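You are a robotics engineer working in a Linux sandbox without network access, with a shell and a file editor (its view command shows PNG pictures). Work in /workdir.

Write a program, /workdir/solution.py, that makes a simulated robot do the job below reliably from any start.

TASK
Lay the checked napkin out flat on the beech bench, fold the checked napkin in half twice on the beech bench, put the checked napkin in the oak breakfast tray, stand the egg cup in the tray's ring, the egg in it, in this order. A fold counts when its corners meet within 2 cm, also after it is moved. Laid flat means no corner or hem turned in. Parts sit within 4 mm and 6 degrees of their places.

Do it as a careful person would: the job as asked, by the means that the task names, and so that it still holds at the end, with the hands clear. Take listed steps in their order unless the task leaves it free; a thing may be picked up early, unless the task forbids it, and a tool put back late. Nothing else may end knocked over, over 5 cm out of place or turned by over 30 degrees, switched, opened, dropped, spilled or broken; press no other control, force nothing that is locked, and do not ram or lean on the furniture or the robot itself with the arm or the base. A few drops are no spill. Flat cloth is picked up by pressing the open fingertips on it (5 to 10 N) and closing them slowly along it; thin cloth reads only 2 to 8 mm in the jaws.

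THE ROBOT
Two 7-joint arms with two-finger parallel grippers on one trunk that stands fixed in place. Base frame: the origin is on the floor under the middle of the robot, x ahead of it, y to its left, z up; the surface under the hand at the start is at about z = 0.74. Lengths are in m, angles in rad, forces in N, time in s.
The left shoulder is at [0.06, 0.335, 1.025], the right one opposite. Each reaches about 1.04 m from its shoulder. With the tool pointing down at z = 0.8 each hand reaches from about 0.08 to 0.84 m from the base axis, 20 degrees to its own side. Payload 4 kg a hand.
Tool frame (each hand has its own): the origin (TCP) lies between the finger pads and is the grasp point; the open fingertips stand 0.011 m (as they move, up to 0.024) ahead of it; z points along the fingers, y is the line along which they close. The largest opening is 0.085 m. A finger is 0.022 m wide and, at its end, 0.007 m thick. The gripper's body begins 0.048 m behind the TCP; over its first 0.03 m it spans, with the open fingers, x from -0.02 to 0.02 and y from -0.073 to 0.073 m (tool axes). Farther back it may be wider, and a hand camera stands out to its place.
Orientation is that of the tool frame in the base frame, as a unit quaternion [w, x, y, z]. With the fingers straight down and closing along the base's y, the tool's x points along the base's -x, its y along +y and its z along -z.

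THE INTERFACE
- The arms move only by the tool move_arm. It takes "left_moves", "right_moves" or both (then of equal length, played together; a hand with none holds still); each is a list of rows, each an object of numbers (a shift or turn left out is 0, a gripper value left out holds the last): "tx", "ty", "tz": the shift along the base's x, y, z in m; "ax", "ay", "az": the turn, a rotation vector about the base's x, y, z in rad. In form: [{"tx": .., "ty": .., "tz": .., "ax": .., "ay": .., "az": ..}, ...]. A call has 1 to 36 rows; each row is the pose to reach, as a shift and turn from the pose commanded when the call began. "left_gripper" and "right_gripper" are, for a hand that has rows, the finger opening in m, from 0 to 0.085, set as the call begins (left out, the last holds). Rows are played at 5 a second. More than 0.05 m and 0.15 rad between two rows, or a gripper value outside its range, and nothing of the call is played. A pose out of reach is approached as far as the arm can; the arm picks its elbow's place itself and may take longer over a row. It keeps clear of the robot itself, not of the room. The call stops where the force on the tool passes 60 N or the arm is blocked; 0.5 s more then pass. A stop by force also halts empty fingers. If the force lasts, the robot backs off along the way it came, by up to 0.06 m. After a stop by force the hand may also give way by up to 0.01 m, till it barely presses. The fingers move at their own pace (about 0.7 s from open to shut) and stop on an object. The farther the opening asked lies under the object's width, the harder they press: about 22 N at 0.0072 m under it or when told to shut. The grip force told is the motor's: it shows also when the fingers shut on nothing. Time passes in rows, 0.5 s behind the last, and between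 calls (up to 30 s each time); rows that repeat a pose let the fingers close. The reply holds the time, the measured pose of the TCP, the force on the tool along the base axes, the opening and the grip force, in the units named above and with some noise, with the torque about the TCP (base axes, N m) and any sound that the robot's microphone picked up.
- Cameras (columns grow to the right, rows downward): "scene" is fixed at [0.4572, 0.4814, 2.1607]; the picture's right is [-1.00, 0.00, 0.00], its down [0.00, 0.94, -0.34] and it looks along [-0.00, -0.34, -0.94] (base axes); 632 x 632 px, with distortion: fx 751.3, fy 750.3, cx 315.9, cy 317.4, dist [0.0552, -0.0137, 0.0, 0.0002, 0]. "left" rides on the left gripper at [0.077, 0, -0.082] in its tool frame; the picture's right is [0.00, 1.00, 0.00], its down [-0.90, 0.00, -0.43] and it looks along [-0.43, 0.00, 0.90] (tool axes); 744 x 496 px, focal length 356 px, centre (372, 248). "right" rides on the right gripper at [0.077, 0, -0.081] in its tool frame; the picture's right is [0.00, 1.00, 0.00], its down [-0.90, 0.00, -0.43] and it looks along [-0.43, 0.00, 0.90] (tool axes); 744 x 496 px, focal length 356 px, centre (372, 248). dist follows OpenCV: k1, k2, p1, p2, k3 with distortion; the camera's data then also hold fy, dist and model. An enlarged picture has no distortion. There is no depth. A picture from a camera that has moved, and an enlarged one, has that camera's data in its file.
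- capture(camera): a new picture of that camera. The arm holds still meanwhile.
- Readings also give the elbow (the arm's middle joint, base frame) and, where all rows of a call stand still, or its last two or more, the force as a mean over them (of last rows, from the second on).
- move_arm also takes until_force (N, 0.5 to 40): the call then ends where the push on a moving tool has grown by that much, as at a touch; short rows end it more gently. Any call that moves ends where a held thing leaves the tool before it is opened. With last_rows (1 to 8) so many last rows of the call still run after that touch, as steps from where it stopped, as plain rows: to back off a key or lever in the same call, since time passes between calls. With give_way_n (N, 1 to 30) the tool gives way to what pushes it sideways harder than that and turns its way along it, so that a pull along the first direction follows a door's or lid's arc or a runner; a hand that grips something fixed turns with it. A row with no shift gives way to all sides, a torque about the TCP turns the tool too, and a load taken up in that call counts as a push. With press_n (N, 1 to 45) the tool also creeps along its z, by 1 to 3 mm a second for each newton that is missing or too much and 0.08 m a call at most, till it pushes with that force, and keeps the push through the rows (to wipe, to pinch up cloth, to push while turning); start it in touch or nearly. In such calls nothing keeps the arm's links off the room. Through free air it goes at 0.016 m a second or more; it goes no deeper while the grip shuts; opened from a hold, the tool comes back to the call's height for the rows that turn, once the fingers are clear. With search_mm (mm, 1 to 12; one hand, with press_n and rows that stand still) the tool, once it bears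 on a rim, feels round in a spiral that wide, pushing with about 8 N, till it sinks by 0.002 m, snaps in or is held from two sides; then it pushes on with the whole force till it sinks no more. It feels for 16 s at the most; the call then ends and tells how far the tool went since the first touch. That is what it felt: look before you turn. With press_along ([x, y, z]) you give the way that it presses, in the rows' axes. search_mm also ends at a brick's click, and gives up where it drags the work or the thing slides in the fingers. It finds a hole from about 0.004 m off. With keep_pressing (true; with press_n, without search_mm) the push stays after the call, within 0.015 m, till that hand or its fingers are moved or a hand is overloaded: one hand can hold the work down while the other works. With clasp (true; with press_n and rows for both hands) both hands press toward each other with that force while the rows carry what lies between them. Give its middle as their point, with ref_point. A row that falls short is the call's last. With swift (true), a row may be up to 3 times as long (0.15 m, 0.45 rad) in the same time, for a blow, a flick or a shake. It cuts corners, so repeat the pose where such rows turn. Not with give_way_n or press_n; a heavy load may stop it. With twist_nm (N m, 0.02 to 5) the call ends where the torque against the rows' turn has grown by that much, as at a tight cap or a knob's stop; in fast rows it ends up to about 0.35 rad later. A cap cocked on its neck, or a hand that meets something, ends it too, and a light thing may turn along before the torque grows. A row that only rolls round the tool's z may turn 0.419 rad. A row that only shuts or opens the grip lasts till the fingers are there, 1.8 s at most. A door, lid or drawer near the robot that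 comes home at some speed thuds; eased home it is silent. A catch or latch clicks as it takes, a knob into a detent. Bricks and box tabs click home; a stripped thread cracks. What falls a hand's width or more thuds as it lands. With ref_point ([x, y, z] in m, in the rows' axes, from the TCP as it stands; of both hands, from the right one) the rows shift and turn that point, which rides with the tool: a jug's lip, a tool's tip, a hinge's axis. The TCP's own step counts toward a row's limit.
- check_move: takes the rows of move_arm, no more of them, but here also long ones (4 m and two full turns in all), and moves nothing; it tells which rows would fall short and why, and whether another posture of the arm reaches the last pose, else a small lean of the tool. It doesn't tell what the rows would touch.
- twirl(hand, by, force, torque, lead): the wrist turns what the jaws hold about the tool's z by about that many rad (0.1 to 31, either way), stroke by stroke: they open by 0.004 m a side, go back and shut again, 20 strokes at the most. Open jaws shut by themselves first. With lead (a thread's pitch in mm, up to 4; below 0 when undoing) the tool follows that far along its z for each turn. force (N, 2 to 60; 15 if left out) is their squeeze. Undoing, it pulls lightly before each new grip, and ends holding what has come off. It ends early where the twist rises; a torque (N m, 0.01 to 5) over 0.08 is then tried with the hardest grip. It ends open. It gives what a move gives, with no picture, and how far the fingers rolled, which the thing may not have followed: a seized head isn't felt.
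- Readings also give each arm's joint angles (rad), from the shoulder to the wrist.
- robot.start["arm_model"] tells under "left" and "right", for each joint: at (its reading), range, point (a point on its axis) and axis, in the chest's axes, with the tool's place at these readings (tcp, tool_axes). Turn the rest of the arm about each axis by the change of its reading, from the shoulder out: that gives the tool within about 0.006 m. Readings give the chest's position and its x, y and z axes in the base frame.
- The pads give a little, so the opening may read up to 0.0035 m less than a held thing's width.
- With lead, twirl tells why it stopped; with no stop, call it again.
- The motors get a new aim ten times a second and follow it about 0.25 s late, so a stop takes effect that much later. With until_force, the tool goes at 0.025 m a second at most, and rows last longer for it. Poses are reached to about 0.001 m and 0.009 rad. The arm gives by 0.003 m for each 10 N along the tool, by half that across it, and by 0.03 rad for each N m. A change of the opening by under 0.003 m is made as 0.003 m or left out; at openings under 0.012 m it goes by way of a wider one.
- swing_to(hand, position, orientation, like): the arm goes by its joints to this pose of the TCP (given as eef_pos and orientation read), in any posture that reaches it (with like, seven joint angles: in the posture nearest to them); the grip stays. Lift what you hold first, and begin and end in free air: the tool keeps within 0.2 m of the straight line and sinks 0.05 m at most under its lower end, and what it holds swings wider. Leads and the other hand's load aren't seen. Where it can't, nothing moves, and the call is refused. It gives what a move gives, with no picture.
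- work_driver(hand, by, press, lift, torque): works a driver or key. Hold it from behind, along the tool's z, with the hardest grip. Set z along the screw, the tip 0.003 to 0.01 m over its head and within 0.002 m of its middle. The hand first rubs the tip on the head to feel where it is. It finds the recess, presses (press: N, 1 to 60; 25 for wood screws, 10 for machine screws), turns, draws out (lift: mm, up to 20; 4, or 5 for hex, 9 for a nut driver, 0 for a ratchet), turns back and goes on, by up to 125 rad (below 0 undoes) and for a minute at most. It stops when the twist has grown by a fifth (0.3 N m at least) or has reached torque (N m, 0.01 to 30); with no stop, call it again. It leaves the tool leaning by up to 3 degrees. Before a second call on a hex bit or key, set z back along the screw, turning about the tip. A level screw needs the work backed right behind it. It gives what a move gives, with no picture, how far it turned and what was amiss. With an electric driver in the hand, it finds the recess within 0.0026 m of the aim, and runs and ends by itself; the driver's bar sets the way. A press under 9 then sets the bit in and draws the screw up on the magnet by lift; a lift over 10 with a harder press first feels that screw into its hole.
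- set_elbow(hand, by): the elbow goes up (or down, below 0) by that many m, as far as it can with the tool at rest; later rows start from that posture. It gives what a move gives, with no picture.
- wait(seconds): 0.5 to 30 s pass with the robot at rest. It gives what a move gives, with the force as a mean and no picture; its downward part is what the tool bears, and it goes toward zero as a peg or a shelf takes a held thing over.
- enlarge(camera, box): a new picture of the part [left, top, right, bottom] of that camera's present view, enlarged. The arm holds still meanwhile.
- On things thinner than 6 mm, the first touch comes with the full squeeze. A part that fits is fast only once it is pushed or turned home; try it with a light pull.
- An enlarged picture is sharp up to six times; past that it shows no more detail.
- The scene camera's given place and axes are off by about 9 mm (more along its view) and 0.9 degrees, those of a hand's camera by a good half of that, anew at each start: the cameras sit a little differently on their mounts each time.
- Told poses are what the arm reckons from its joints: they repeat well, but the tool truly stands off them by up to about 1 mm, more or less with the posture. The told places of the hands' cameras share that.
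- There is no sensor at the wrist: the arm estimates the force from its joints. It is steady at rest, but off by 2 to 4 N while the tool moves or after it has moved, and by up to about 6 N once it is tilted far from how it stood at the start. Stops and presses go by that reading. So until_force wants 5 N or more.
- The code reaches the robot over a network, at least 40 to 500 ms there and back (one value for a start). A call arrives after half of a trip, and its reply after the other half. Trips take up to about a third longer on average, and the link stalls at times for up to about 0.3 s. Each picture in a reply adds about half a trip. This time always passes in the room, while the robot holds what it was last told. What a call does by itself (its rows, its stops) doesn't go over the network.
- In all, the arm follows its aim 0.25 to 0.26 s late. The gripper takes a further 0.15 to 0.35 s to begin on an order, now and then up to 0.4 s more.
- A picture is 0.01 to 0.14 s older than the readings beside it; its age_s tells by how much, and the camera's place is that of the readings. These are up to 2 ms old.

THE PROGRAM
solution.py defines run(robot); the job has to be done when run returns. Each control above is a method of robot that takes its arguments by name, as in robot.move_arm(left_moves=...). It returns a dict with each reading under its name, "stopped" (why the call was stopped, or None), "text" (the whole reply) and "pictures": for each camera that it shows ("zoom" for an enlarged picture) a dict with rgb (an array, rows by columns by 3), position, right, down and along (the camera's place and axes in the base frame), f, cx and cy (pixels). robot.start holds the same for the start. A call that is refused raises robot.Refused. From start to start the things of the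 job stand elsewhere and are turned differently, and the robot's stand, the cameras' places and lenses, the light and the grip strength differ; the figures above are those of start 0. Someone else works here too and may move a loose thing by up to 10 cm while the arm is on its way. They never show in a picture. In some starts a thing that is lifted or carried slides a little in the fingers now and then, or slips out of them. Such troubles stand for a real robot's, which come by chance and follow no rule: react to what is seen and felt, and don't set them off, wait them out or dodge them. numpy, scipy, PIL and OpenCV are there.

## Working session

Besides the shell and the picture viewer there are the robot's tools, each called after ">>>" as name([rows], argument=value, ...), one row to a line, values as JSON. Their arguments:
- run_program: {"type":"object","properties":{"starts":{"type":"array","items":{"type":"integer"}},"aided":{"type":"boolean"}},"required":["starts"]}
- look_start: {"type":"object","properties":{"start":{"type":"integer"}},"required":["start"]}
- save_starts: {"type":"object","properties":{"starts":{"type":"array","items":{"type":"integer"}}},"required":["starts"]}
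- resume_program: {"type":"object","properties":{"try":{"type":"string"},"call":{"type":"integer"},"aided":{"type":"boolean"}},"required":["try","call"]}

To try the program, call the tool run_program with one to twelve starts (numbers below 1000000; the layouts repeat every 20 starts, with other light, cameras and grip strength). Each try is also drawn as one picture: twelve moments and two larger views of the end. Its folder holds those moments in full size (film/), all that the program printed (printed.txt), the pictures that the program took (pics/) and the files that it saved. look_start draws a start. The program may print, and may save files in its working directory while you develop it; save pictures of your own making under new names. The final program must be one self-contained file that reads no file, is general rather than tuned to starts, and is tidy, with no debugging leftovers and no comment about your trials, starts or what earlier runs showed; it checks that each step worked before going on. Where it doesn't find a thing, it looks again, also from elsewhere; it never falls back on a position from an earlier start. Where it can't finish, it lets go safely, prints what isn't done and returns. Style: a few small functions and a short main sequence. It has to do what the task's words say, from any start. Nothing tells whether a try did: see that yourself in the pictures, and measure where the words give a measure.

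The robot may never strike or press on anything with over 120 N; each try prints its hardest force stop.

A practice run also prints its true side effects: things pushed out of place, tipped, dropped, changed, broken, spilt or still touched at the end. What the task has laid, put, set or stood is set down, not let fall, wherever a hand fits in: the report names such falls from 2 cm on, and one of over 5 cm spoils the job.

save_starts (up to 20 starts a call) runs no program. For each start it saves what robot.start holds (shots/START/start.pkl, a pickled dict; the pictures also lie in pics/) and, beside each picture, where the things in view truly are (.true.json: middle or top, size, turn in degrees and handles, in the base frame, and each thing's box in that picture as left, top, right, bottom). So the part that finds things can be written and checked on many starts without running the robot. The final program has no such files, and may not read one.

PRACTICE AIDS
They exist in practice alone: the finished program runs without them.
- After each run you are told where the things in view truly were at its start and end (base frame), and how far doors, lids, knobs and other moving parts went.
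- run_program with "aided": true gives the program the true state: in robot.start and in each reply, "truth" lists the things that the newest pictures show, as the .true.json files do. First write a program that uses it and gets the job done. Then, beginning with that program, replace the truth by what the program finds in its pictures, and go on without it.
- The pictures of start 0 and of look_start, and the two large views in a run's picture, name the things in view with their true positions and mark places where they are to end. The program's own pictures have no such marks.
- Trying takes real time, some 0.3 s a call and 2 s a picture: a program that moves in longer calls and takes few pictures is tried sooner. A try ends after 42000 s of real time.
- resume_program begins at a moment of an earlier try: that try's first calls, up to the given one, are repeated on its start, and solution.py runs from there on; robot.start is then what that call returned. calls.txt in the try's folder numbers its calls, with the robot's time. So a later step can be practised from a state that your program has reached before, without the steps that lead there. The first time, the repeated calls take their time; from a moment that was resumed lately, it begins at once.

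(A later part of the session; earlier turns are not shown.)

```bash
cd /workdir; cat dev/p1_vision.py
```

```text
"""Spread and fold the napkin, lay it in the tray, then set the egg cup in its ring and the egg in the cup."""
from collections import namedtuple

import cv2
import numpy as np
from scipy import ndimage
from scipy.optimize import least_squares
from scipy.spatial.transform import Rotation

HANDS = ('left', 'right')
SIDE = {'left': 1, 'right': -1}
BENCH = 0.74                    # height of the bench top
NAPKIN = 0.374                  # side of the napkin as it lies
CHECK = 0.03                    # period of its stripes
HEM = 0.01                      # width of the stripe along each hem
TRAY = np.array([0.32, 0.244, 0.762])      # length and width inside the rim, and the rim's height
TRAY_FLOOR = 0.746
PLACE = 0.038                   # from the tray's middle to that of the part which its ring leaves free
RIM = 0.008                     # thickness of the tray's rim
BOARD = np.array([0.11, 0.2, 0.75])
OPEN = 0.085                    # widest opening of the jaws
TIP = 0.024                     # how far the shut fingertips stand ahead of the TCP


# ---------------------------------------------------------------- geometry

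def unit(angle):
    return np.array([np.cos(angle), np.sin(angle)])


def bearing(v):
    return np.arctan2(v[1], v[0])


def wrap(angle, mid=0.0, period=2 * np.pi):
    return mid + (angle - mid + period / 2) % period - period / 2


def norm(v):
    return np.linalg.norm(v, axis=-1)


def along(v):
    return v / norm(v)[..., None]


def left_of(v):
    return v[..., ::-1] * [-1, 1]


def lifted(xy, z):
    xy = np.asarray(xy, float)
    return np.concatenate([xy, np.broadcast_to(z, xy.shape[:-1])[..., None]], -1)


# ---------------------------------------------------------------- pictures

def axes(pic):
    return np.array([pic['right'], pic['down'], pic['along']])


def project(pic, points):
    q = (points - pic['position']) @ axes(pic).T
    return q[..., :2] / np.maximum(q[..., 2:], 1e-3) * pic['f'] + [pic['cx'], pic['cy']]


def pixels(image, px):
    return ndimage.map_coordinates(image, [px[..., 1] - 0.5, px[..., 0] - 0.5], order=1, mode='nearest')


def remounted(pic, fix):
    """The picture with its camera shifted by fix[:3] and turned by fix[3:], in the camera's own axes."""
    right, down, ahead = Rotation.from_rotvec(fix[3:] @ axes(pic)).apply(axes(pic))
    return dict(pic, position=pic['position'] + fix[:3] @ axes(pic), right=right, down=down, along=ahead)


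def mount_error(pic, to_base):
    """How a hand camera truly sits, from the edges of the open finger pads in its picture."""
    edges = [((0.0111, 0.0438, -0.022), (0.0111, 0.0438, 0.008), (0, 1, 0)),
             ((-0.0111, 0.0425, -0.019), (-0.0111, 0.0425, 0.007), (-1, 0, 0)),
             ((-0.007, 0.0425, 0.011), (0.007, 0.0425, 0.011), (0, 0, 1))]
    model = np.array([np.linspace((a, n), (b, n), 14) * [1, s, 1] for s in (1, -1) for a, b, n in edges])
    points = to_base(model[:, :, 0].reshape(-1, 3))
    px = project(pic, points)
    normal = along(left_of(np.gradient(px.reshape(6, -1, 2), axis=1).reshape(-1, 2)))
    brighter = project(pic, to_base((model[:, :, 0] + 0.001 * model[:, :, 1]).reshape(-1, 3))) - px
    normal *= np.sign(np.sum(normal * brighter, 1))[:, None]
    grey = pic['rgb'].astype(np.float32).mean(-1)
    shifts = np.mgrid[-12:12.1:0.75, -12:12.1:0.75, -24:25:2].reshape(3, -1).T / 1000
    q, n = project(pic, points[::2] - (shifts @ axes(pic))[:, None]), 2.5 * normal[::2]
    soft = cv2.GaussianBlur(np.log(grey + 4), (0, 0), 1.5)
    fix = np.r_[shifts[np.argmax(np.tanh(3 * (pixels(soft, q + n) - pixels(soft, q - n))).mean(1))], 0, 0, 0]
    grey, n = cv2.GaussianBlur(grey, (0, 0), 0.7), normal[:, None]
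    for reach in (4, 2.5):
        q = project(remounted(pic, fix), points)[:, None] + np.arange(-reach, reach, 0.1)[:, None] * n
        found = q[np.arange(len(q)), np.argmax(pixels(grey, q + n) - pixels(grey, q - n), 1)]
        fix = least_squares(lambda f: np.r_[np.sum((project(remounted(pic, f), points) - found) * normal, 1), f[3:] / 0.004],
                            fix, loss='soft_l1', f_scale=0.5, x_scale=1e-3).x
    return fix


def past_fingers(pic, to_base, opening=OPEN):
    """Mask of the pixels that the fingers leave free."""
    free, shut = np.ones(pic['rgb'].shape[:2], np.uint8), 1 - opening / OPEN
    sections = [(0.0125, 0.0125, 0.0415, 0.052), (-0.005, 0.013, 0.0415, 0.059), (-0.04, 0.02, 0.0415, 0.078)]
    for side in (1, -1):
        box = np.array([(s * x, side * (y - 0.0415 * shut), z + 0.013 * shut) for z, x, *ys in sections for y in ys for s in (1, -1)])
        cv2.fillConvexPoly(free, cv2.convexHull(project(pic, to_base(box)).astype(np.int32)), 0)
    free[int(project(pic, to_base(np.array([0.0, 0, -0.018])))[1]):] = 0
    return free


class Top:
    """A picture redrawn as seen from straight above, on the plane at height z: rows run along x, columns along y."""

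    def __init__(self, pic, centre, half, z=BENCH + 0.002, res=0.001):
        self.res, self.origin = res, np.asarray(centre[:2]) - half
        n = int(2 * half / res)
        px = project(pic, lifted(self.xy(np.mgrid[:n, :n].transpose(1, 2, 0)), z)).astype(np.float32) - 0.5
        self.seen = cv2.remap(pic['free'], px, None, cv2.INTER_NEAREST) > 0
        self.seen[[0, -1]] = self.seen[:, [0, -1]] = False
        self.rgb = cv2.remap(np.ascontiguousarray(pic['rgb']), px, None, cv2.INTER_LINEAR, borderMode=cv2.BORDER_REPLICATE)
        self.log = np.log(cv2.GaussianBlur(self.rgb.astype(np.float32), (0, 0), 0.8) + 4)
        r, g, b = self.log.transpose(2, 0, 1)
        self.red, self.tan, self.light = r - g, g - b, (r + g + b) / 3

    def xy(self, ij):
        return self.origin + np.asarray(ij) * self.res

    def at(self, image, xy):
        ij = (xy - self.origin) / self.res
        return ndimage.map_coordinates(image.astype(np.float32), [ij[..., 0], ij[..., 1]], order=1, mode='nearest')


def blur(image, sigma):
    return cv2.GaussianBlur(image.astype(np.float32), (0, 0), sigma)


def disc(radius):
    return cv2.getStructuringElement(cv2.MORPH_ELLIPSE, (2 * max(1, round(radius)) + 1,) * 2)


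def grow(mask, radius):
    return cv2.dilate(mask.astype(np.uint8), disc(radius)) > 0


def shrink(mask, radius):
    return cv2.erode(mask.astype(np.uint8), disc(radius)) > 0


def biggest(mask, weight):
    labels, n = ndimage.label(mask)
    return labels == 1 + np.argmax(ndimage.sum(weight, labels, range(1, n + 1))) if n else mask


# ---------------------------------------------------------------- seeing the napkin

Corner = namedtuple('Corner', 'xy back ahead index match')    # back and ahead: its two sides, going anticlockwise
Hem = namedtuple('Hem', 'ends ways sense clean')              # a stretch from a corner on, its ways run anticlockwise


def napkin_mask(top):
    mm = 0.001 / top.res
    lit = top.seen & (top.light > 3.2)
    if not lit.any():
        return None
    redder = top.red - top.tan
    checks = lit & (redder > max(0.5, np.percentile(redder[lit], 20) + 0.6)) & (top.red > 0.55)
    checks = grow(shrink(checks, 1.5 * mm), 1.5 * mm)
    near = biggest(grow(checks, 24 * mm), checks)
    checks &= near
    if checks.sum() < 600 * mm * mm:
        return None
    core = shrink(grow(checks, 24 * mm), 25 * mm)
    cloth = np.median(top.tan[core])
    around = grow(near, 15 * mm) & ~near & top.seen & (top.tan > cloth + 0.12)
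    wood = np.median(top.tan[around]) if around.any() else cloth + 0.3
    sure = near & top.seen & (blur(top.tan, 1.5 * mm) < cloth + 0.25 * (wood - cloth)) | core
    sure = biggest(grow(shrink(sure, 2 * mm), 2 * mm), checks)
    rim = grow(sure, 8 * mm) & ~grow(sure, 3 * mm) & top.seen
    wood = (blur(np.minimum(top.tan, wood) * rim, 8 * mm) + 0.01 * wood) / (blur(rim, 8 * mm) + 0.01)
    mask = grow(sure, 6 * mm) & top.seen & (top.tan < (cloth + wood) / 2) | shrink(sure, 2 * mm)
    mask &= grow(shrink(mask, 2 * mm), 3 * mm)
    return ndimage.binary_fill_holes(biggest(mask, checks))


def outline(top, mask):
    """The mask's border, anticlockwise, one point a millimetre."""
    c = max(cv2.findContours(mask.astype(np.uint8), cv2.RETR_EXTERNAL, cv2.CHAIN_APPROX_NONE)[0], key=len)[:, 0, ::-1]
    c = ndimage.gaussian_filter1d(top.xy(c), 1.5, axis=0, mode='wrap')
    if np.sum(left_of(c) * np.roll(c, -1, 0)) < 0:
        c = c[::-1]
    c = c - 0.5 * top.res * left_of(along(np.roll(c, -2, 0) - np.roll(c, 2, 0) + 1e-9))
    c = np.vstack([c, c[:1]])
    s = np.r_[0, np.cumsum(norm(np.diff(c, axis=0)))]
    return np.stack([np.interp(np.arange(0, s[-1], 0.001), s, k) for k in c.T], 1)


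def stripes(depth):
    """The pattern at a depth from a hem: 1 in the hem's own colour, -1 in the other."""
    return np.clip(2 * np.sin((HEM - depth) * 2 * np.pi / CHECK), -1, 1)


def standard(v):
    v = v - v.mean(-1, keepdims=True)
    return v / (norm(v)[..., None] + 1e-6)


class Cloth:
    """The napkin in one picture: its outline, its corners and its stripes."""

    def __init__(self, top, mask):
        self.top, self.mask, self.dye = top, mask, np.exp(-top.red)
        self.edge = outline(top, mask)
        self.centre = (self.edge.min(0) + self.edge.max(0)) / 2
        self.whole = top.seen[grow(mask, 10)].all()
        self.area = mask.sum() * top.res ** 2
        n = len(self.edge)
        back, ahead = along(np.roll(self.edge, 30, 0) - self.edge), along(np.roll(self.edge, -30, 0) - self.edge)
        bend = np.where(np.sum(left_of(ahead) * back, 1) > 0, np.sum(back * ahead, 1), -1)
        tips = [i for i in range(n) if bend[i] > -0.65 and bend[i] == bend[np.arange(i - 25, i + 26) % n].max()]
        in_sight = shrink(top.seen, 7)
        self.tips = [self.corner_at(i) for i in tips if top.at(in_sight, self.piece(i - 30, i + 30)).all()]
        self.way = along(ndimage.gaussian_filter1d(self.edge, 12, axis=0, order=1, mode='wrap'))
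        depth = np.arange(0.002, 0.033, 0.001)
        band = top.at(self.dye, self.edge[:, None] + depth[:, None] * left_of(self.way)[:, None])
        self.hemlike = standard(ndimage.uniform_filter1d(band, 30, axis=0, mode='wrap')) @ standard(stripes(depth))

    def piece(self, i, j):
        return self.edge[np.arange(i, j) % len(self.edge)]

    def corner_at(self, i):
        """A tip of the outline, and how well its stripes match those at a true corner."""
        sides = self.piece(i - 42, i - 6)[::-1], self.piece(i + 7, i + 43)
        back, ahead = (along(np.polyfit(np.arange(36), s, 1)[0]) for s in sides)
        lengths = np.linalg.lstsq(np.stack([back, -ahead], 1), sides[1].mean(0) - sides[0].mean(0), rcond=None)[0]
        xy = sides[0].mean(0) + lengths[0] * back
        u, v = np.mgrid[0.003:0.048:0.0015, 0.003:0.048:0.0015].reshape(2, -1)
        grid = xy + u[:, None] * back + v[:, None] * ahead
        if norm(xy - self.edge[i]) > 0.012:
            return Corner(self.edge[i], back, ahead, i, 0.0)
        dye = standard(self.top.at(self.dye, grid))
        return Corner(xy, back, ahead, i, np.sqrt(2) * min(abs(dye @ standard(stripes(d))) for d in (u, v)))

    def promise(self, tip):
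        """How likely a tip is a free corner: true to the pattern, crisp and far out."""
        offsets = [(self.piece(tip.index + i, tip.index + i + 35) - tip.xy) @ left_of(side) for i, side in ((-35, tip.back), (0, tip.ahead))]
        return tip.match - min(0.5, 250 * np.sqrt(np.mean(np.square(offsets)))) + 12 * norm(tip.xy - self.edge.mean(0))

    def hem_match(self, a, b):
        """How well the stripes along the outline from corner a to corner b match a hem, at the worst place."""
        match = self.hemlike[np.arange(a.index + 30, a.index + (b.index - a.index) % len(self.edge) - 30) % len(self.edge)]
        return max(match.min(), -match.max()) if len(match) > 70 else 0.0

    def hems(self):
        """The long stretches of hem that run straight from a tip."""
        found = []
        for tip in self.tips:
            for sense, side in ((1, tip.ahead), (-1, tip.back)):
                i = (tip.index + sense * np.arange(40, 345)) % len(self.edge)
                match = self.hemlike[i] * np.sign(self.hemlike[i[0]])
                n = np.argmin(np.r_[(match > 0.3) & (sense * self.way[i] @ side > 0.8), False])
                if n < 190 or match[:n].mean() < 0.62:
                    continue
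                ways = self.way[i[0]], self.way[i[n - 15]]
                end = self.edge[i[n - 1]] + 0.015 * sense * ways[1]
                mate = self.tip_near(end, 0.03) if n > 280 else None
                found.append(Hem((tip.xy, mate.xy if mate else end), ways, sense, tip.match + (mate.match if mate else 0)))
        return found

    def four_tips(self, facing=0.0):
        """The tips at the corners of the box; None if one is lacking."""
        tips = [self.tip_near(xy, 0.05) for xy in self.box(facing)]
        return tips if all(tips) else None

    def box(self, facing=0.0):
        """The corners of the least rectangle round the outline, anticlockwise from the near left one."""
        box = cv2.boxPoints(cv2.minAreaRect(self.edge.astype(np.float32))).astype(float)
        return np.array(sorted(box, key=lambda xy: wrap(bearing(xy - box.mean(0)) - facing, 1.5 * np.pi)))

    def tip_near(self, xy, reach):
        return min((t for t in self.tips if norm(t.xy - xy) < reach), key=lambda t: norm(t.xy - xy), default=None)

    def stripe_phase(self, xy, direction, depths=(0.008, 0.038)):
        """Distance from xy, a point on the outline, along its direction to the nearest middle of a red stripe."""
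        s = np.arange(-0.04, 0.0401, 0.001)
        band = xy + s[:, None, None] * direction + np.arange(*depths, 0.001)[:, None] * left_of(direction)
        weight = np.exp(-0.5 * (s / 0.015) ** 2)[:, None] * self.top.at(shrink(self.mask & self.top.seen, 2), band)
        k = np.broadcast_to(2 * np.pi / CHECK * s[:, None], weight.shape)
        rows = np.concatenate([np.stack([np.cos(k), np.sin(k)], -1), np.broadcast_to(np.eye(k.shape[1]), k.shape + k.shape[1:])], -1)
        root = np.sqrt(weight).ravel()
        c = np.linalg.lstsq(rows.reshape(root.size, -1) * root[:, None], -self.top.at(self.dye, band).ravel() * root, rcond=None)[0]
        return bearing(c) * CHECK / (2 * np.pi)


def see_napkin(pic, centre, half, res=0.001, height=0.002):
    top = Top(pic, centre, half, BENCH + height, res)
    mask = napkin_mask(top)
    return None if mask is None else Cloth(top, mask)


# ---------------------------------------------------------------- seeing the tray and the board

Frame = namedtuple('Frame', 'xy turn match')


def rectangle(size, frame):
    ex = unit(frame.turn)
    return frame.xy + np.array([(1, 1), (-1, 1), (-1, -1), (1, -1)]) * size[:2] / 2 @ np.array([ex, left_of(ex)])


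def depth_in(size, frame, xy):
    """How far a point lies inside a rectangle; below 0 outside it."""
    return cv2.pointPolygonTest(rectangle(size, frame).astype(np.float32), tuple(map(float, xy)), True)


def find_rectangle(pic, size, centre, half, step):
    """Where the light steps up (or down, below 0) going out over all four sides of a rectangle of this size."""
    best = Frame(np.asarray(centre, float), 0.0, 0.0)
    for res, turns in ((0.003, np.arange(-0.7, 0.71, 0.035)), (0.001, np.arange(-0.035, 0.036, 0.007))):
        top = Top(pic, best.xy, half, size[2], res)
        light = np.where(top.seen, top.light, np.nan)
        a, b, n = round(size[0] / 2 / res), round(size[1] / 2 / res), len(light)
        found = []
        for turn in best.turn + turns:
            warp = cv2.getRotationMatrix2D((n / 2, n / 2), -np.degrees(turn), 1)
            gx, gy = np.tanh(np.nan_to_num(np.gradient(cv2.warpAffine(light, warp, (n, n), borderValue=np.nan))) / step)
            gx, gy = ndimage.uniform_filter1d(gx, 2 * b, 1), ndimage.uniform_filter1d(gy, 2 * a, 0)
            score = (gx[2 * a:, b:-b] - gx[:-2 * a, b:-b] + gy[a:-a, 2 * b:] - gy[a:-a, :-2 * b]) / 4
            i, j = (np.unravel_index(np.argmax(score), score.shape) + np.array([a, b]) - n / 2) * res
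            found.append(Frame(top.xy(n / 2) + i * unit(turn) + j * left_of(unit(turn)), turn, float(score.max())))
        best, half = max(found, key=lambda f: f.match), max(size[:2]) / 2 + 0.02
    return best


def rim_offset(pic, xy, across):
    """How far from xy, going `across`, the middle of the rim's top lies: a band lighter than both its sides."""
    top = Top(pic, xy, 0.07, TRAY[2], 0.0005)
    offsets = np.arange(-0.01, 0.0101, 0.0005)
    lines = xy + offsets[:, None, None] * across + np.linspace(-0.04, 0.04, 40)[:, None] * left_of(across)
    steps = [np.subtract(*(top.at(top.light, lines + side * (RIM / 2 + d) * across).mean(1) for d in (-0.001, 0.001))) for side in (1, -1)]
    return offsets[np.argmax(np.tanh(np.divide(steps, 0.15)).sum(0))]


def jut_past(pic, xy, across):
    """How far the napkin's stripes reach from xy on the rim, going `across`."""
    top = Top(pic, xy, 0.07, TRAY[2] + 0.002, 0.0005)
    offsets, s = np.arange(-0.005, 0.04, 0.0005), np.linspace(-CHECK, CHECK, 60, endpoint=False)
    lines = top.at(top.red, xy + offsets[:, None, None] * across + s[:, None] * left_of(across))
    return offsets[np.argmax(abs(lines @ np.exp(2j * np.pi * s / CHECK)) / len(s) < 0.035)]


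# ---------------------------------------------------------------- seeing the round things

# level: height of the widest circle over the foot; hue: weights of the red, tan and light by which it stands out;
# hold: height of the fingertips on it; early: how much too soon the hand may be stopped when it is set in its place
Round = namedtuple('Round', 'name radius level hue hold early')
CUP = Round('egg cup', 0.025, 0.042, (-0.5, -0.5, 0), 0.022, 0.004)
EGG = Round('egg', 0.0215, 0.026, (2, 0.7, 0.15), 0.016, 0.009)
RING = Round('ring', 0.03, 0.01, (-0.6, 0.6, 0.15), None, None)
Circle = namedtuple('Circle', 'xy match')


def find_circle(pic, thing, centre, half, floor):
    """The middle of a round thing that stands at height floor: where its hue steps down all round."""
    for res, gap, step in ((0.0015, 0.003, 0.05), (0.0004, 0.0012, 0.15)):
        top = Top(pic, centre, half + thing.radius + gap, floor + thing.level, res)
        hue = blur(np.dot(np.stack([top.red, top.tan, top.light], -1), thing.hue), 0.0006 / res)
        hue[~top.seen | grow(shrink(top.red - top.tan > 0.45, 0.002 / res), 0.008 / res)] = np.nan
        ways = unit(np.arange(48) * np.pi / 24).T
        steps = (np.subtract(*(np.roll(hue, np.rint(-r / res * way).astype(int), (0, 1)) for r in (thing.radius - gap, thing.radius + gap)))
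                 for way in ways)
        edge = int((thing.radius + gap) / res)
        score = sum(np.nan_to_num(np.tanh(s / step)) for s in steps)[edge:-edge, edge:-edge] / len(ways)
        centre = top.xy(np.add(np.unravel_index(np.argmax(score), score.shape), edge))
        match, half = score.max() if res > 0.001 else match, 0.004
    return Circle(centre, match)
```

```bash
cd /workdir; cat dev/p2_arms.py
```

```text
# ---------------------------------------------------------------- moving the arms

class Trouble(Exception):
    """A step did not go as planned."""


def pose(xy, height, heading=0.0, lean=(0, 0)):
    """Place of the shut fingertips over the bench, bearing of the camera's side, and the fingers' lean to x and y."""
    return np.array([xy[0], xy[1], BENCH + height, heading, *lean], float)


def raised(p, by):
    return p + [0, 0, by, 0, 0, 0]


def moved(p, by):
    return p + [by[0], by[1], 0, 0, 0, 0]


def attitude(p):
    return Rotation.from_rotvec([p[5], -p[4], 0]) * Rotation.from_euler('xz', [np.pi, p[3]])


def behind(p, distance):
    return p[:3] - distance * attitude(p).apply([0, 0, 1])


def shoulder(hand):
    return np.array([0.06, SIDE[hand] * 0.335, 1.025])


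def reaches(hand, p, margin=0.0):
    return 0.235 + margin < norm(behind(p, TIP + 0.31) - shoulder(hand)) < 0.71 - margin


def leaned(hand, p, way=None):
    """The pose, with the fingers leaning (only along way, if given) as far as the arm's reach needs."""
    way = along(p[:2] - shoulder(hand)[:2]) if way is None else way
    tries = (p + [0, 0, 0, 0, *(sign * lean * way)] for lean in np.arange(0, 1.1, 0.02) for sign in (1, -1))
    return next((q for q in tries if reaches(hand, q)), p)


def round_shoulder(hand, a, b):
    """A pose half-way from a to b; where that way passes too near the shoulder, one that leads round it."""
    way = np.linspace(a, b, 21)
    wrists = np.array([behind(p, TIP + 0.31) for p in way]) - shoulder(hand)
    i = np.argmin(norm(wrists))
    return moved(way[i], (0.27 - norm(wrists[i, :2])) * along(wrists[i, :2])) if norm(wrists[i]) < 0.234 else way[10]


def easy(hand, xy, heading, period=2 * np.pi):
    """The heading, as the wrist takes it with the least twist."""
    return wrap(heading, bearing(xy - shoulder(hand)[:2]) - 0.3 * SIDE[hand], period)


def above(xy, height):
    """A pose from which the hand's camera looks down on xy; it keeps back from the wall shelf."""
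    x = min(xy[0] - 0.07, 0.5)
    return pose((x, xy[1]), height, 0, (0.28 + (xy[0] - 0.07 - x) / (height + 0.15), 0))


def parked(hand):
    return pose((0.42, SIDE[hand] * 0.48), 0.28)


class Arms:
    """Both arms and their cameras, worked by poses."""

    def __init__(self, robot):
        self.robot, self.reply = robot, robot.start
        self.aim = {h: self.pose(h) for h in HANDS}
        self.grip = {h: OPEN for h in HANDS}
        self.mount = {h: mount_error(robot.start['pictures'][h], self.to_base(h)) for h in HANDS}
        for hand in HANDS:
            if self.reply[hand + '_joint angles'][2] > 0:
                self.swing(hand, parked(hand))

    def attitude(self, hand):
        return Rotation.from_quat(np.roll(self.reply[hand + '_orientation'], -1))

    def to_base(self, hand):
        return lambda points: self.attitude(hand).apply(points) + self.reply[hand + '_eef_pos']

    def pose(self, hand):
        down = self.attitude(hand).apply([0, 0, 1])
        p = np.r_[self.to_base(hand)([0, 0, TIP]), 0, np.arccos(np.clip(-down[2], -1, 1)) * unit(bearing(down))]
        forearm = bearing(behind(p, TIP + 0.31) - self.reply[hand + '_elbow'])
        heading = -(attitude(p).inv() * self.attitude(hand)).as_rotvec()[2]
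        p[3] = wrap(heading, forearm - SIDE[hand] * self.reply[hand + '_joint angles'][6])
        return p

    def opening(self, hand):
        return self.reply[hand + '_opening']

    def holds(self, hand):
        return self.opening(hand) > self.grip[hand] + (0.0015 if self.grip[hand] else 0.0007)

    def row(self, hand, p):
        shift = behind(p, TIP) - behind(self.aim[hand], TIP)
        turn = (attitude(p) * attitude(self.aim[hand]).inv()).as_rotvec()
        return dict(zip(('tx', 'ty', 'tz', 'ax', 'ay', 'az'), np.r_[shift, turn].tolist()))

    def play(self, paths, grip=None, **mode):
        if grip is not None:
            self.grip.update({h: float(grip) for h in paths})
            mode.update({h + '_gripper': float(grip) for h in paths})
        for i in range(0, len(next(iter(paths.values()))), 36):
            self.reply = self.robot.move_arm(**{h + '_moves': [self.row(h, p) for p in path[i:i + 36]]
                                                for h, path in paths.items()}, **mode)
            self.aim.update({h: raised(self.pose(h), -0.0003 * mode.get('press_n', 0)) for h in paths})
            if 'until_force' in mode:
                return
            if self.reply['stopped']:
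                raise Trouble(self.reply['stopped'])
            for hand, path in paths.items():
                goal = path[:i + 36][-1]
                if 'press_n' not in mode and norm(self.aim[hand][:3] - goal[:3]) > 0.012 + 0.25 * (goal[2] - BENCH):
                    raise Trouble('a hand fell short of its place')

    def go(self, goals, grip=None, step=0.045, rest=0, **mode):
        """Move each hand named in goals in straight lines through its poses."""
        ways = {h: np.array([self.aim[h]] + [leaned(h, p) for p in np.atleast_2d(g)]) for h, g in goals.items()}
        legs = np.diff(list(ways.values()), axis=1)
        turning = abs(legs[..., 3]) + norm(legs[..., 4:])
        rows = np.maximum((norm(legs[..., :3]) + TIP * norm(legs[..., 4:])) / step, turning / 0.145).max(0)
        marks = np.r_[0, np.cumsum(np.maximum(1, np.ceil(rows)))]
        times = np.arange(1, marks[-1] + 1 + rest)
        self.play({h: np.stack([np.interp(times, marks, k) for k in way.T], 1) for h, way in ways.items()}, grip, **mode)

    def still(self, hands, rows=1, grip=None, **mode):
        self.play({h: [self.aim[h]] * rows for h in hands}, grip, **mode)

    def lift(self, hands, by, grip=None, step=0.025):
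        self.go({h: raised(self.aim[h], by) for h in hands}, grip, step)

    def travel(self, goals, grip=OPEN):
        """Go through free air: rise first, keep off the shoulder, and come down only at the end."""
        def route(hand, start, goal):
            level = max(min(start[2], goal[2]), BENCH + 0.1)
            a, b = (raised(p, max(0, level - p[2])) for p in (start, goal))
            return [a, round_shoulder(hand, a, b), b, goal]
        self.go({h: route(h, self.aim[h], p) for h, p in goals.items()}, grip, rest=1)

    def swing(self, hand, p):
        """Go to a pose by the joints, into the usual posture."""
        like = [-0.15, 0.3, -0.5, 1.55, 0.15, 1.33, -SIDE[hand] * p[3] - 0.3]
        self.reply = self.robot.swing_to(hand=hand, position=behind(p, TIP).tolist(), like=list(map(float, like)),
                                         orientation=np.roll(attitude(p).as_quat(), 1).tolist())
        self.aim[hand] = self.pose(hand)

    def look(self, hand):
        pic = remounted(self.robot.capture(camera=hand)['pictures'][hand], self.mount[hand])
        return dict(pic, free=past_fingers(pic, self.to_base(hand), self.opening(hand)))

    def look_at(self, xy, height, hand=None):
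        """A picture of a place on the bench, with the other hand out of the way."""
        hand = hand or ('left' if xy[1] > 0.02 else 'right')
        self.travel({h: above(xy, height) if h == hand else parked(h) for h in HANDS})
        return self.look(hand)
```

```bash
cd /workdir; cat dev/p3_napkin.py
```

```text
# ---------------------------------------------------------------- the bench

def locate(arms, name, size, step, guess, hand, height=0.44):
    """Find the tray or the board, looking from other places where the first picture doesn't show it well."""
    seen = Frame(np.array(guess), 0.0, 0.0)
    for shift in ((0, 0), None, (0, 0.2), (0, -0.2), (0.2, 0), (0, 0.45), (0, -0.45)):
        xy = seen.xy if shift is None else np.add(guess, shift)
        seen = find_rectangle(arms.look_at(xy, height, hand), size, xy, 0.42, step)
        if seen.match > 0.6:
            return seen
    raise Trouble(f'the {name} is not in sight')


class Site:
    """The tray, the board, and the free place between them where the napkin is spread."""

    def __init__(self, arms):
        self.tray = locate(arms, 'tray', TRAY, 0.07, (0.45, 0.36), 'left')
        self.board = locate(arms, 'egg board', BOARD, -0.05, (0.42, -0.26), 'right')
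        tray, board = rectangle(TRAY, self.tray), rectangle(BOARD, self.board)
        self.y = (tray[:, 1].min() - RIM + board[:, 1].max()) / 2
        self.near = max(0.32, tray[:, 0].min() - 0.01)
        self.middle = np.array([self.near + NAPKIN / 2, self.y])
        self.past_board = board[:, 0].max()

    def room(self, xy):
        """The least distance from a point to the tray and the board."""
        return -max(depth_in(TRAY + 2 * RIM, self.tray, xy), depth_in(BOARD, self.board, xy))

    def find_tray(self, arms):
        """Find the tray anew; a look from close above its right rim tells that rim's place to a millimetre."""
        self.tray = locate(arms, 'tray', TRAY, 0.07, self.tray.xy, 'left', 0.32)
        rim, across = self.in_tray(PLACE, -(TRAY[1] + RIM) / 2), left_of(unit(self.tray.turn))
        arms.travel({'left': pose(rim - (0.05, 0), 0.08)})
        self.tray = self.tray._replace(xy=self.tray.xy + rim_offset(arms.look('left'), rim, across) * across)

    def in_tray(self, x, y):
        """A point given from the tray's middle, along the tray's own axes."""
        return self.tray.xy + x * unit(self.tray.turn) + y * left_of(unit(self.tray.turn))


# ---------------------------------------------------------------- handling cloth

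# Ways of laying down what two hands hold: distance still to go, height, and lean of the fingers along the way.
TRIANGLE = [(0.34, 0.356, 0), (0.32, 0.296, 0), (0.05, 0.036, 0), (0, 0.012, 0)]
CURTAIN = np.array([(0.43, 0.39, -0.75), (0.425, 0.36, -0.75), (0.35, 0.315, -0.6), (0.09, 0.065, -0.1), (0.02, 0.02, 0)])
HALVES = np.array([(0.27, 0.215, 0), (0.27, 0.176, 0), (0.18, 0.141, -0.1), (0.085, 0.086, -0.2), (0.005, 0.016, -0.4), (0, 0.006, -0.4)])


def survey(arms, site, guess, height=0.46):
    """The whole napkin, in one picture if it can be had."""
    cloth = None
    for xy in (guess, None, site.middle, site.middle + (0.15, -0.35), site.tray.xy):
        if xy is None and cloth is None:
            continue
        pic = arms.look_at(cloth.centre if xy is None else xy, height)
        wide = see_napkin(pic, site.middle, 0.7, 0.003)
        cloth = wide and see_napkin(pic, wide.centre, 0.36)
        if cloth and (cloth.whole or xy is None):
            return cloth
        height = 0.48
    if cloth is None:
        raise Trouble('the napkin is not in sight')
    return cloth


def spot(hand, xy, heading, period=2 * np.pi):
    """A pose just over the cloth, with both fingertips equally high."""
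    heading = easy(hand, xy, heading, period)
    return leaned(hand, pose(xy, 0.004, heading), unit(heading))


def can_pinch(site, hand, p):
    tips = p[:2] + np.outer([-0.027, 0.027], left_of(unit(p[3])))
    return reaches(hand, p) and norm(p[4:]) < 0.5 and min(map(site.room, tips)) > 0.018


def near_view(arms, hand, xy, height=0.002):
    view = see_napkin(arms.look(hand), xy, 0.13, height=height)
    if view is None:
        raise Trouble('the napkin is not where it was')
    return view


def close_look(arms, spots):
    """Bring the open hands over their spots; gives the napkin as each of them sees it from there."""
    arms.travel({h: raised(spots[h], 0.11) if h in spots else arms.aim[h] for h in HANDS})
    return {h: near_view(arms, h, p[:2]) for h, p in spots.items()}


def shut(arms, hands, opening, toward=None):
    """Shut the jaws slowly while they press on the cloth.

    With `toward` (a direction for each hand), the finger on that side stays where it is and the other comes to it.
    """
    arms.still(hands, 4, press_n=9)
    for share in (2 / 3, 1 / 3, 0):
        arms.play({h: [moved(arms.aim[h], s * opening * toward[h]) for s in (1 / 12, 1 / 6)] if toward else [arms.aim[h]] for h in hands},
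                  share * opening, press_n=9)


def pinch(arms, spots, opening, rise=0.03):
    """Gather the cloth between the fingertips and lift it a little."""
    arms.travel({h: raised(p, 0.03) for h, p in spots.items()}, opening)
    arms.go(spots)
    shut(arms, spots, opening)
    arms.lift(spots, rise, 0.0, 0.015)
    if not all(map(arms.holds, spots)):
        raise Trouble('a pinch took no cloth')


def unpinch(arms, opening, outward):
    """Open the jaws while they press, which draws the gathered cloth flat again, each hand going its way outward."""
    arms.still(HANDS, 4, press_n=6)
    for share in (1 / 2, 1):
        arms.play({h: [moved(arms.aim[h], s * opening * outward[h]) for s in (0, 1 / 8, 1 / 4)] for h in HANDS}, share * opening, press_n=6)
    arms.lift(HANDS, 0.05)


def drape(arms, end, way, path, span=None, ledge=0.0):
    """Lift what both hands hold, turn it across `way`, and lay it down so that the held edge comes to `end`."""
    start = dict(arms.aim)
    line, middle = start['left'][:2] - start['right'][:2], (start['left'][:2] + start['right'][:2]) / 2
    turn = wrap(bearing(left_of(way)) - bearing(line), 0, np.pi)
    top, (_, peak, tilt) = end - path[0][0] * way, path[0]
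    rising = [(0, 0.3), (0, 0.9), (0.1, 1)] if span is None else [(0.1, 0.37), (0.4, 0.66), (0.7, 0.85)]
    steps = [(middle + s * (top - middle), up * peak, s * tilt, s) for s, up in rising]
    steps += [(end - ahead * way, height, lean, 1) for ahead, height, lean in path]

    def poses(hand):
        splay = start[hand][4:] @ along(line) if norm(line) < 0.22 else 0
        for xy, height, lean, share in steps:
            across = unit(bearing(line) + share * turn)
            half = (norm(line) + share * ((span or norm(line)) - norm(line))) / 2
            yield pose(xy + SIDE[hand] * half * across, height + ledge * (hand == 'left'), start[hand][3] + share * turn, lean * way + splay * across)
    arms.go({h: list(poses(h))[:4] for h in HANDS}, step=0.04, rest=3)
    if V.get('hang'): R.enlarge(camera='scene', box=[230, 150, 430, 350]); rel('hangs', arms)
    if not all(map(arms.holds, HANDS)):
        raise Trouble('the napkin slipped')
    arms.go({h: list(poses(h))[4:] for h in HANDS}, step=0.03)


def release(arms, hands):
    arms.still(hands, 1, 0.04)
    arms.lift(hands, 0.05)


def set_down(arms, site):
    """Bring whatever the hands still hold of the napkin down to the free place, and let go."""
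    holding = [h for h in HANDS if arms.holds(h)]
    idle = [h for h in HANDS if h not in holding]
    if idle:
        arms.lift(idle, 0.05, OPEN)
        arms.travel({h: parked(h) for h in idle})
    if holding and max(arms.aim[h][2] for h in holding) < BENCH + 0.045:
        arms.go({h: pose(arms.aim[h], 0.012, arms.aim[h][3], arms.aim[h][4:]) for h in holding})
    elif holding:
        shift = site.middle - np.mean([arms.aim[h][:2] for h in holding], 0)
        arms.go({h: [raised(arms.aim[h], 0.06), pose(arms.aim[h][:2] + shift, arms.aim[h][2] - BENCH + 0.06, arms.aim[h][3]),
                     pose(arms.aim[h][:2] + shift + (0.1, 0), 0.03, arms.aim[h][3])] for h in holding})
    if holding:
        release(arms, holding)


# ---------------------------------------------------------------- spreading the napkin

def corner_spot(tip):
    inward = along(tip.back + tip.ahead)
    return spot('right', tip.xy + 0.037 * inward, bearing(inward), np.pi), bearing(-inward)


def open_out(arms, site, cloth):
    """Hang the napkin by a corner, draw it out on the bench, take it near its tail too, and lay it out as a triangle."""
    tips = [t for t in cloth.tips if can_pinch(site, 'right', corner_spot(t)[0])]
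    if not tips:
        return fetch(arms, site, cloth)
    p, outward = corner_spot(max(tips, key=lambda t: cloth.promise(t) - 6 * norm(t.xy - (site.near, site.y))))
    arms.travel({'left': parked('left'), 'right': raised(p, 0.11)})
    pinch(arms, {'right': p}, 0.045)
    heading = min((-np.pi / 2, np.pi / 2), key=lambda a: abs(wrap(a + np.pi / 2 - p[3] + outward)))
    x, y = site.past_board + 0.145, min(site.y + 0.115, 0.1)
    arms.go({'right': [raised(p, 0.16), pose((x, y), 0.5, heading, (0.4, 0.45))]}, rest=2)
    arms.go({'right': [pose((x, y - 0.06), 0.43, heading, (0.3, 0.35)), pose((x + 0.02, y - 0.5), 0.06, heading)]}, step=0.04)
    pinch(arms, {'left': tail_spot(arms, (x - 0.03, y - 0.08))}, 0.05)
    span = norm(arms.aim['left'][:2] - arms.aim['right'][:2]) - 0.005
    drape(arms, np.array([site.near + 0.355, site.y - 0.115]), unit(0), TRIANGLE, span)
    release(arms, HANDS)


def tail_spot(arms, near):
    """A spot on the far edge of the drawn-out napkin, a hand's width from its tail."""
    arms.travel({'left': above(near, 0.32)})
    view = see_napkin(arms.look('left'), near, 0.25)
    if view is None or not arms.holds('right'):
        raise Trouble('the napkin slipped')
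    i = np.argmax(norm(view.edge - arms.aim['right'][:2])) - 105
    edge = view.piece(i - 20, i + 21)
    way = along(edge[-1] - edge[0])
    return spot('left', edge.mean(0) + 0.003 * left_of(way), bearing(way), np.pi)


def fetch(arms, site, cloth):
    """Draw the napkin by its body to the free place, where its corners can be had."""
    inside = cloth.top.xy(np.argwhere(shrink(cloth.mask, 15))[::200])
    options = [(h, spot(h, xy, 0, np.pi)) for h in HANDS for xy in inside]
    options = [(h, p) for h, p in options if can_pinch(site, h, p) or reaches(h, p) and depth_in(TRAY, site.tray, p[:2]) > 0.06]
    if not options:
        raise Trouble('the napkin is out of reach')
    hand, p = max(options, key=lambda o: site.room(o[1][:2]) - 2 * norm(o[1][:2] - cloth.centre) - norm(o[1][4:]))
    arms.travel({h: raised(p, 0.11) if h == hand else parked(h) for h in HANDS})
    arms.go({hand: raised(p, 0.04)}, 0.06)
    arms.go({hand: p}, until_force=8)
    pinch(arms, {hand: arms.aim[hand]}, 0.06)
    arms.lift([hand], 0.25, step=0.045)
    set_down(arms, site)


Hold = namedtuple('Hold', 'spots way shift full merit')


V = dict(pinch='across', end='press', splay=0.45, yaw=0.45, off=0.0)
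NIP = 0.032                     # opening of the jaws for the pinch at a corner


def hem_holds(site, cloth):
    """The ways in which both hands can take a hem near its ends."""
    for hem in cloth.hems():
        length = norm(hem.ends[1] - hem.ends[0])
        a, b, turn = {'across': (0.013, 0.028, 0), 'diag': (0.0215, 0.0215, np.pi / 4), 'along': (0.028, 0.013, np.pi / 2)}[V['pinch']]
        places = [(xy + a * sense * way + b * left_of(way), bearing(sense * way) - sense * turn + np.pi * (length < 0.27), left_of(way))
                  for xy, way, sense in zip(hem.ends, hem.ways, (hem.sense, -hem.sense))]
        for side in (1, -1):
            (left, _, inward), (right, _, _) = places[::side]
            line = left - right
            spots = {h: spot(h, xy, heading, 2 * np.pi if turn < 1 else np.pi) for h, (xy, heading, _) in zip(HANDS, places[::side])}
            if line[1] > 0.01 and all(can_pinch(site, h, p) for h, p in spots.items()):
                full = length > 0.335
                yield Hold(spots, np.sign(inward @ left_of(line)), side * max(0, NAPKIN - length) / 2, full,
                           hem.clean + 2 * full + 10 * min(length, 0.36) + line[1])


def hang_flat(arms, site, hold):
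    """Lift the napkin by a hem and lay it down like a curtain, the same face up."""
    pinch(arms, hold.spots, NIP)
    span = norm(hold.spots['left'][:2] - hold.spots['right'][:2]) - {'across': 0.003, 'diag': 0.024, 'along': 0.032}[V['pinch']]
    way = np.array([hold.way, 0])
    drape(arms, site.middle + (NAPKIN / 2 - 0.03) * way + (0, hold.shift), way, CURTAIN * [1, 1, hold.way < 0], span)
    jaws = {h: left_of(unit(arms.aim[h][3])) for h in HANDS}
    outward = {h: jaws[h] * np.sign(jaws[h] @ (way + (0, SIDE[h]))) for h in HANDS}
    ends = {h: pose(arms.aim[h][:2] + 0.02 * way, 0.003, arms.aim[h][3]) for h in HANDS}
    if V['end'] == 'press':
        arms.go({h: [raised(moved(p, 0.012 * way), 0.012), moved(p, 0.012 * (way - outward[h]))] for h, p in ends.items()}, step=0.015)
        unpinch(arms, NIP + 0.008, outward)
    else:
        arms.go({h: p + np.r_[0, 0, 0.007, 0, 0.6 * outward[h]] for h, p in ends.items()})
        arms.still(HANDS, 1, 0.014)
        arms.go({h: raised(moved(arms.aim[h], -0.03 * outward[h]), 0.035) for h in HANDS}, step=0.015)


def smoothing_strokes(site, cloth):
    """For a napkin that lies nearly flat: strokes that bring its two worst corners to where they belong.

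    Each first goes inward, which rolls out a hem that is turned under, and then outward, which draws the cloth flat.
    """
    tips = cloth.four_tips()
    if not tips or cloth.area < 0.85 * NAPKIN ** 2:
        return None
    a, b, c, d = max((tips, tips[2:] + tips[:2]), key=lambda t: t[2].match + t[3].match + 20 * norm(t[2].xy - t[3].xy))
    if min(c.match, d.match) < 0.55 or norm(c.xy - d.xy) < 0.965 * NAPKIN:
        return None
    way = along(d.xy - c.xy)
    strokes = {}
    for hand, (tip, mate, sideways) in zip(HANDS, sorted([(a, d, -way), (b, c, way)], key=lambda t: -t[0].xy[1])):
        inward = np.array([sideways, -left_of(way)])
        corner = mate.xy + NAPKIN * left_of(way)
        lack = inward @ (tip.xy - corner)
        start = tip.xy + (0.008, 0.008) @ inward
        turn = start + np.clip(2.4 * (lack - 0.003), 0, 0.055) @ inward
        end = corner + (0.005, 0.005) @ inward
        strokes[hand] = [spot(hand, xy, bearing(way), np.pi) for xy in (start, turn, end)]
        if norm(lack) > 0.075 or min(site.room(start), site.room(end)) < 0.014:
            return None
    return strokes


def smooth(arms, strokes):
    arms.travel({h: raised(s[0], 0.03) for h, s in strokes.items()}, 0.0)
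    arms.go({h: s[0] for h, s in strokes.items()})
    arms.still(strokes, 3, press_n=4)
    arms.go({h: [moved(arms.aim[h], p - s[0]) for p in (s[1], s[1], s[2])] for h, s in strokes.items()}, step=0.012, press_n=4)
    arms.lift(strokes, 0.05)


def lies_flat(cloth):
    tips = cloth.four_tips()
    if not tips or min(t.match for t in tips) < 0.55:
        return False
    xy = np.array([t.xy for t in tips])
    return (abs(norm(xy - np.roll(xy, 1, 0)) / NAPKIN - 1).max() < 0.03 and abs(norm(xy[0] - xy[2]) - norm(xy[1] - xy[3])) < 0.014
            and min(cloth.hem_match(a, b) for a, b in zip(tips, tips[1:] + tips[:1])) > 0.3)


def spread(arms, site, cloth, steps):
    """One more step toward a flat napkin; `steps` names those before it, and this one is added."""
    strokes = smoothing_strokes(site, cloth)
    hold = max(hem_holds(site, cloth), key=lambda h: h.merit, default=None)
    hung = [step for step in steps if step != 'smooth']
    if strokes and steps[-2:] != ['smooth'] * 2:
        steps.append('smooth')
        smooth(arms, strokes)
    elif hold and (hold.full or hung[-2:] != ['part hem'] * 2) and (len(hung) < 5 or 'corner' in hung[-5:]):
        steps.append('hem' if hold.full else 'part hem')
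        hang_flat(arms, site, hold)
    else:
        steps.append('corner')
        open_out(arms, site, cloth)
```

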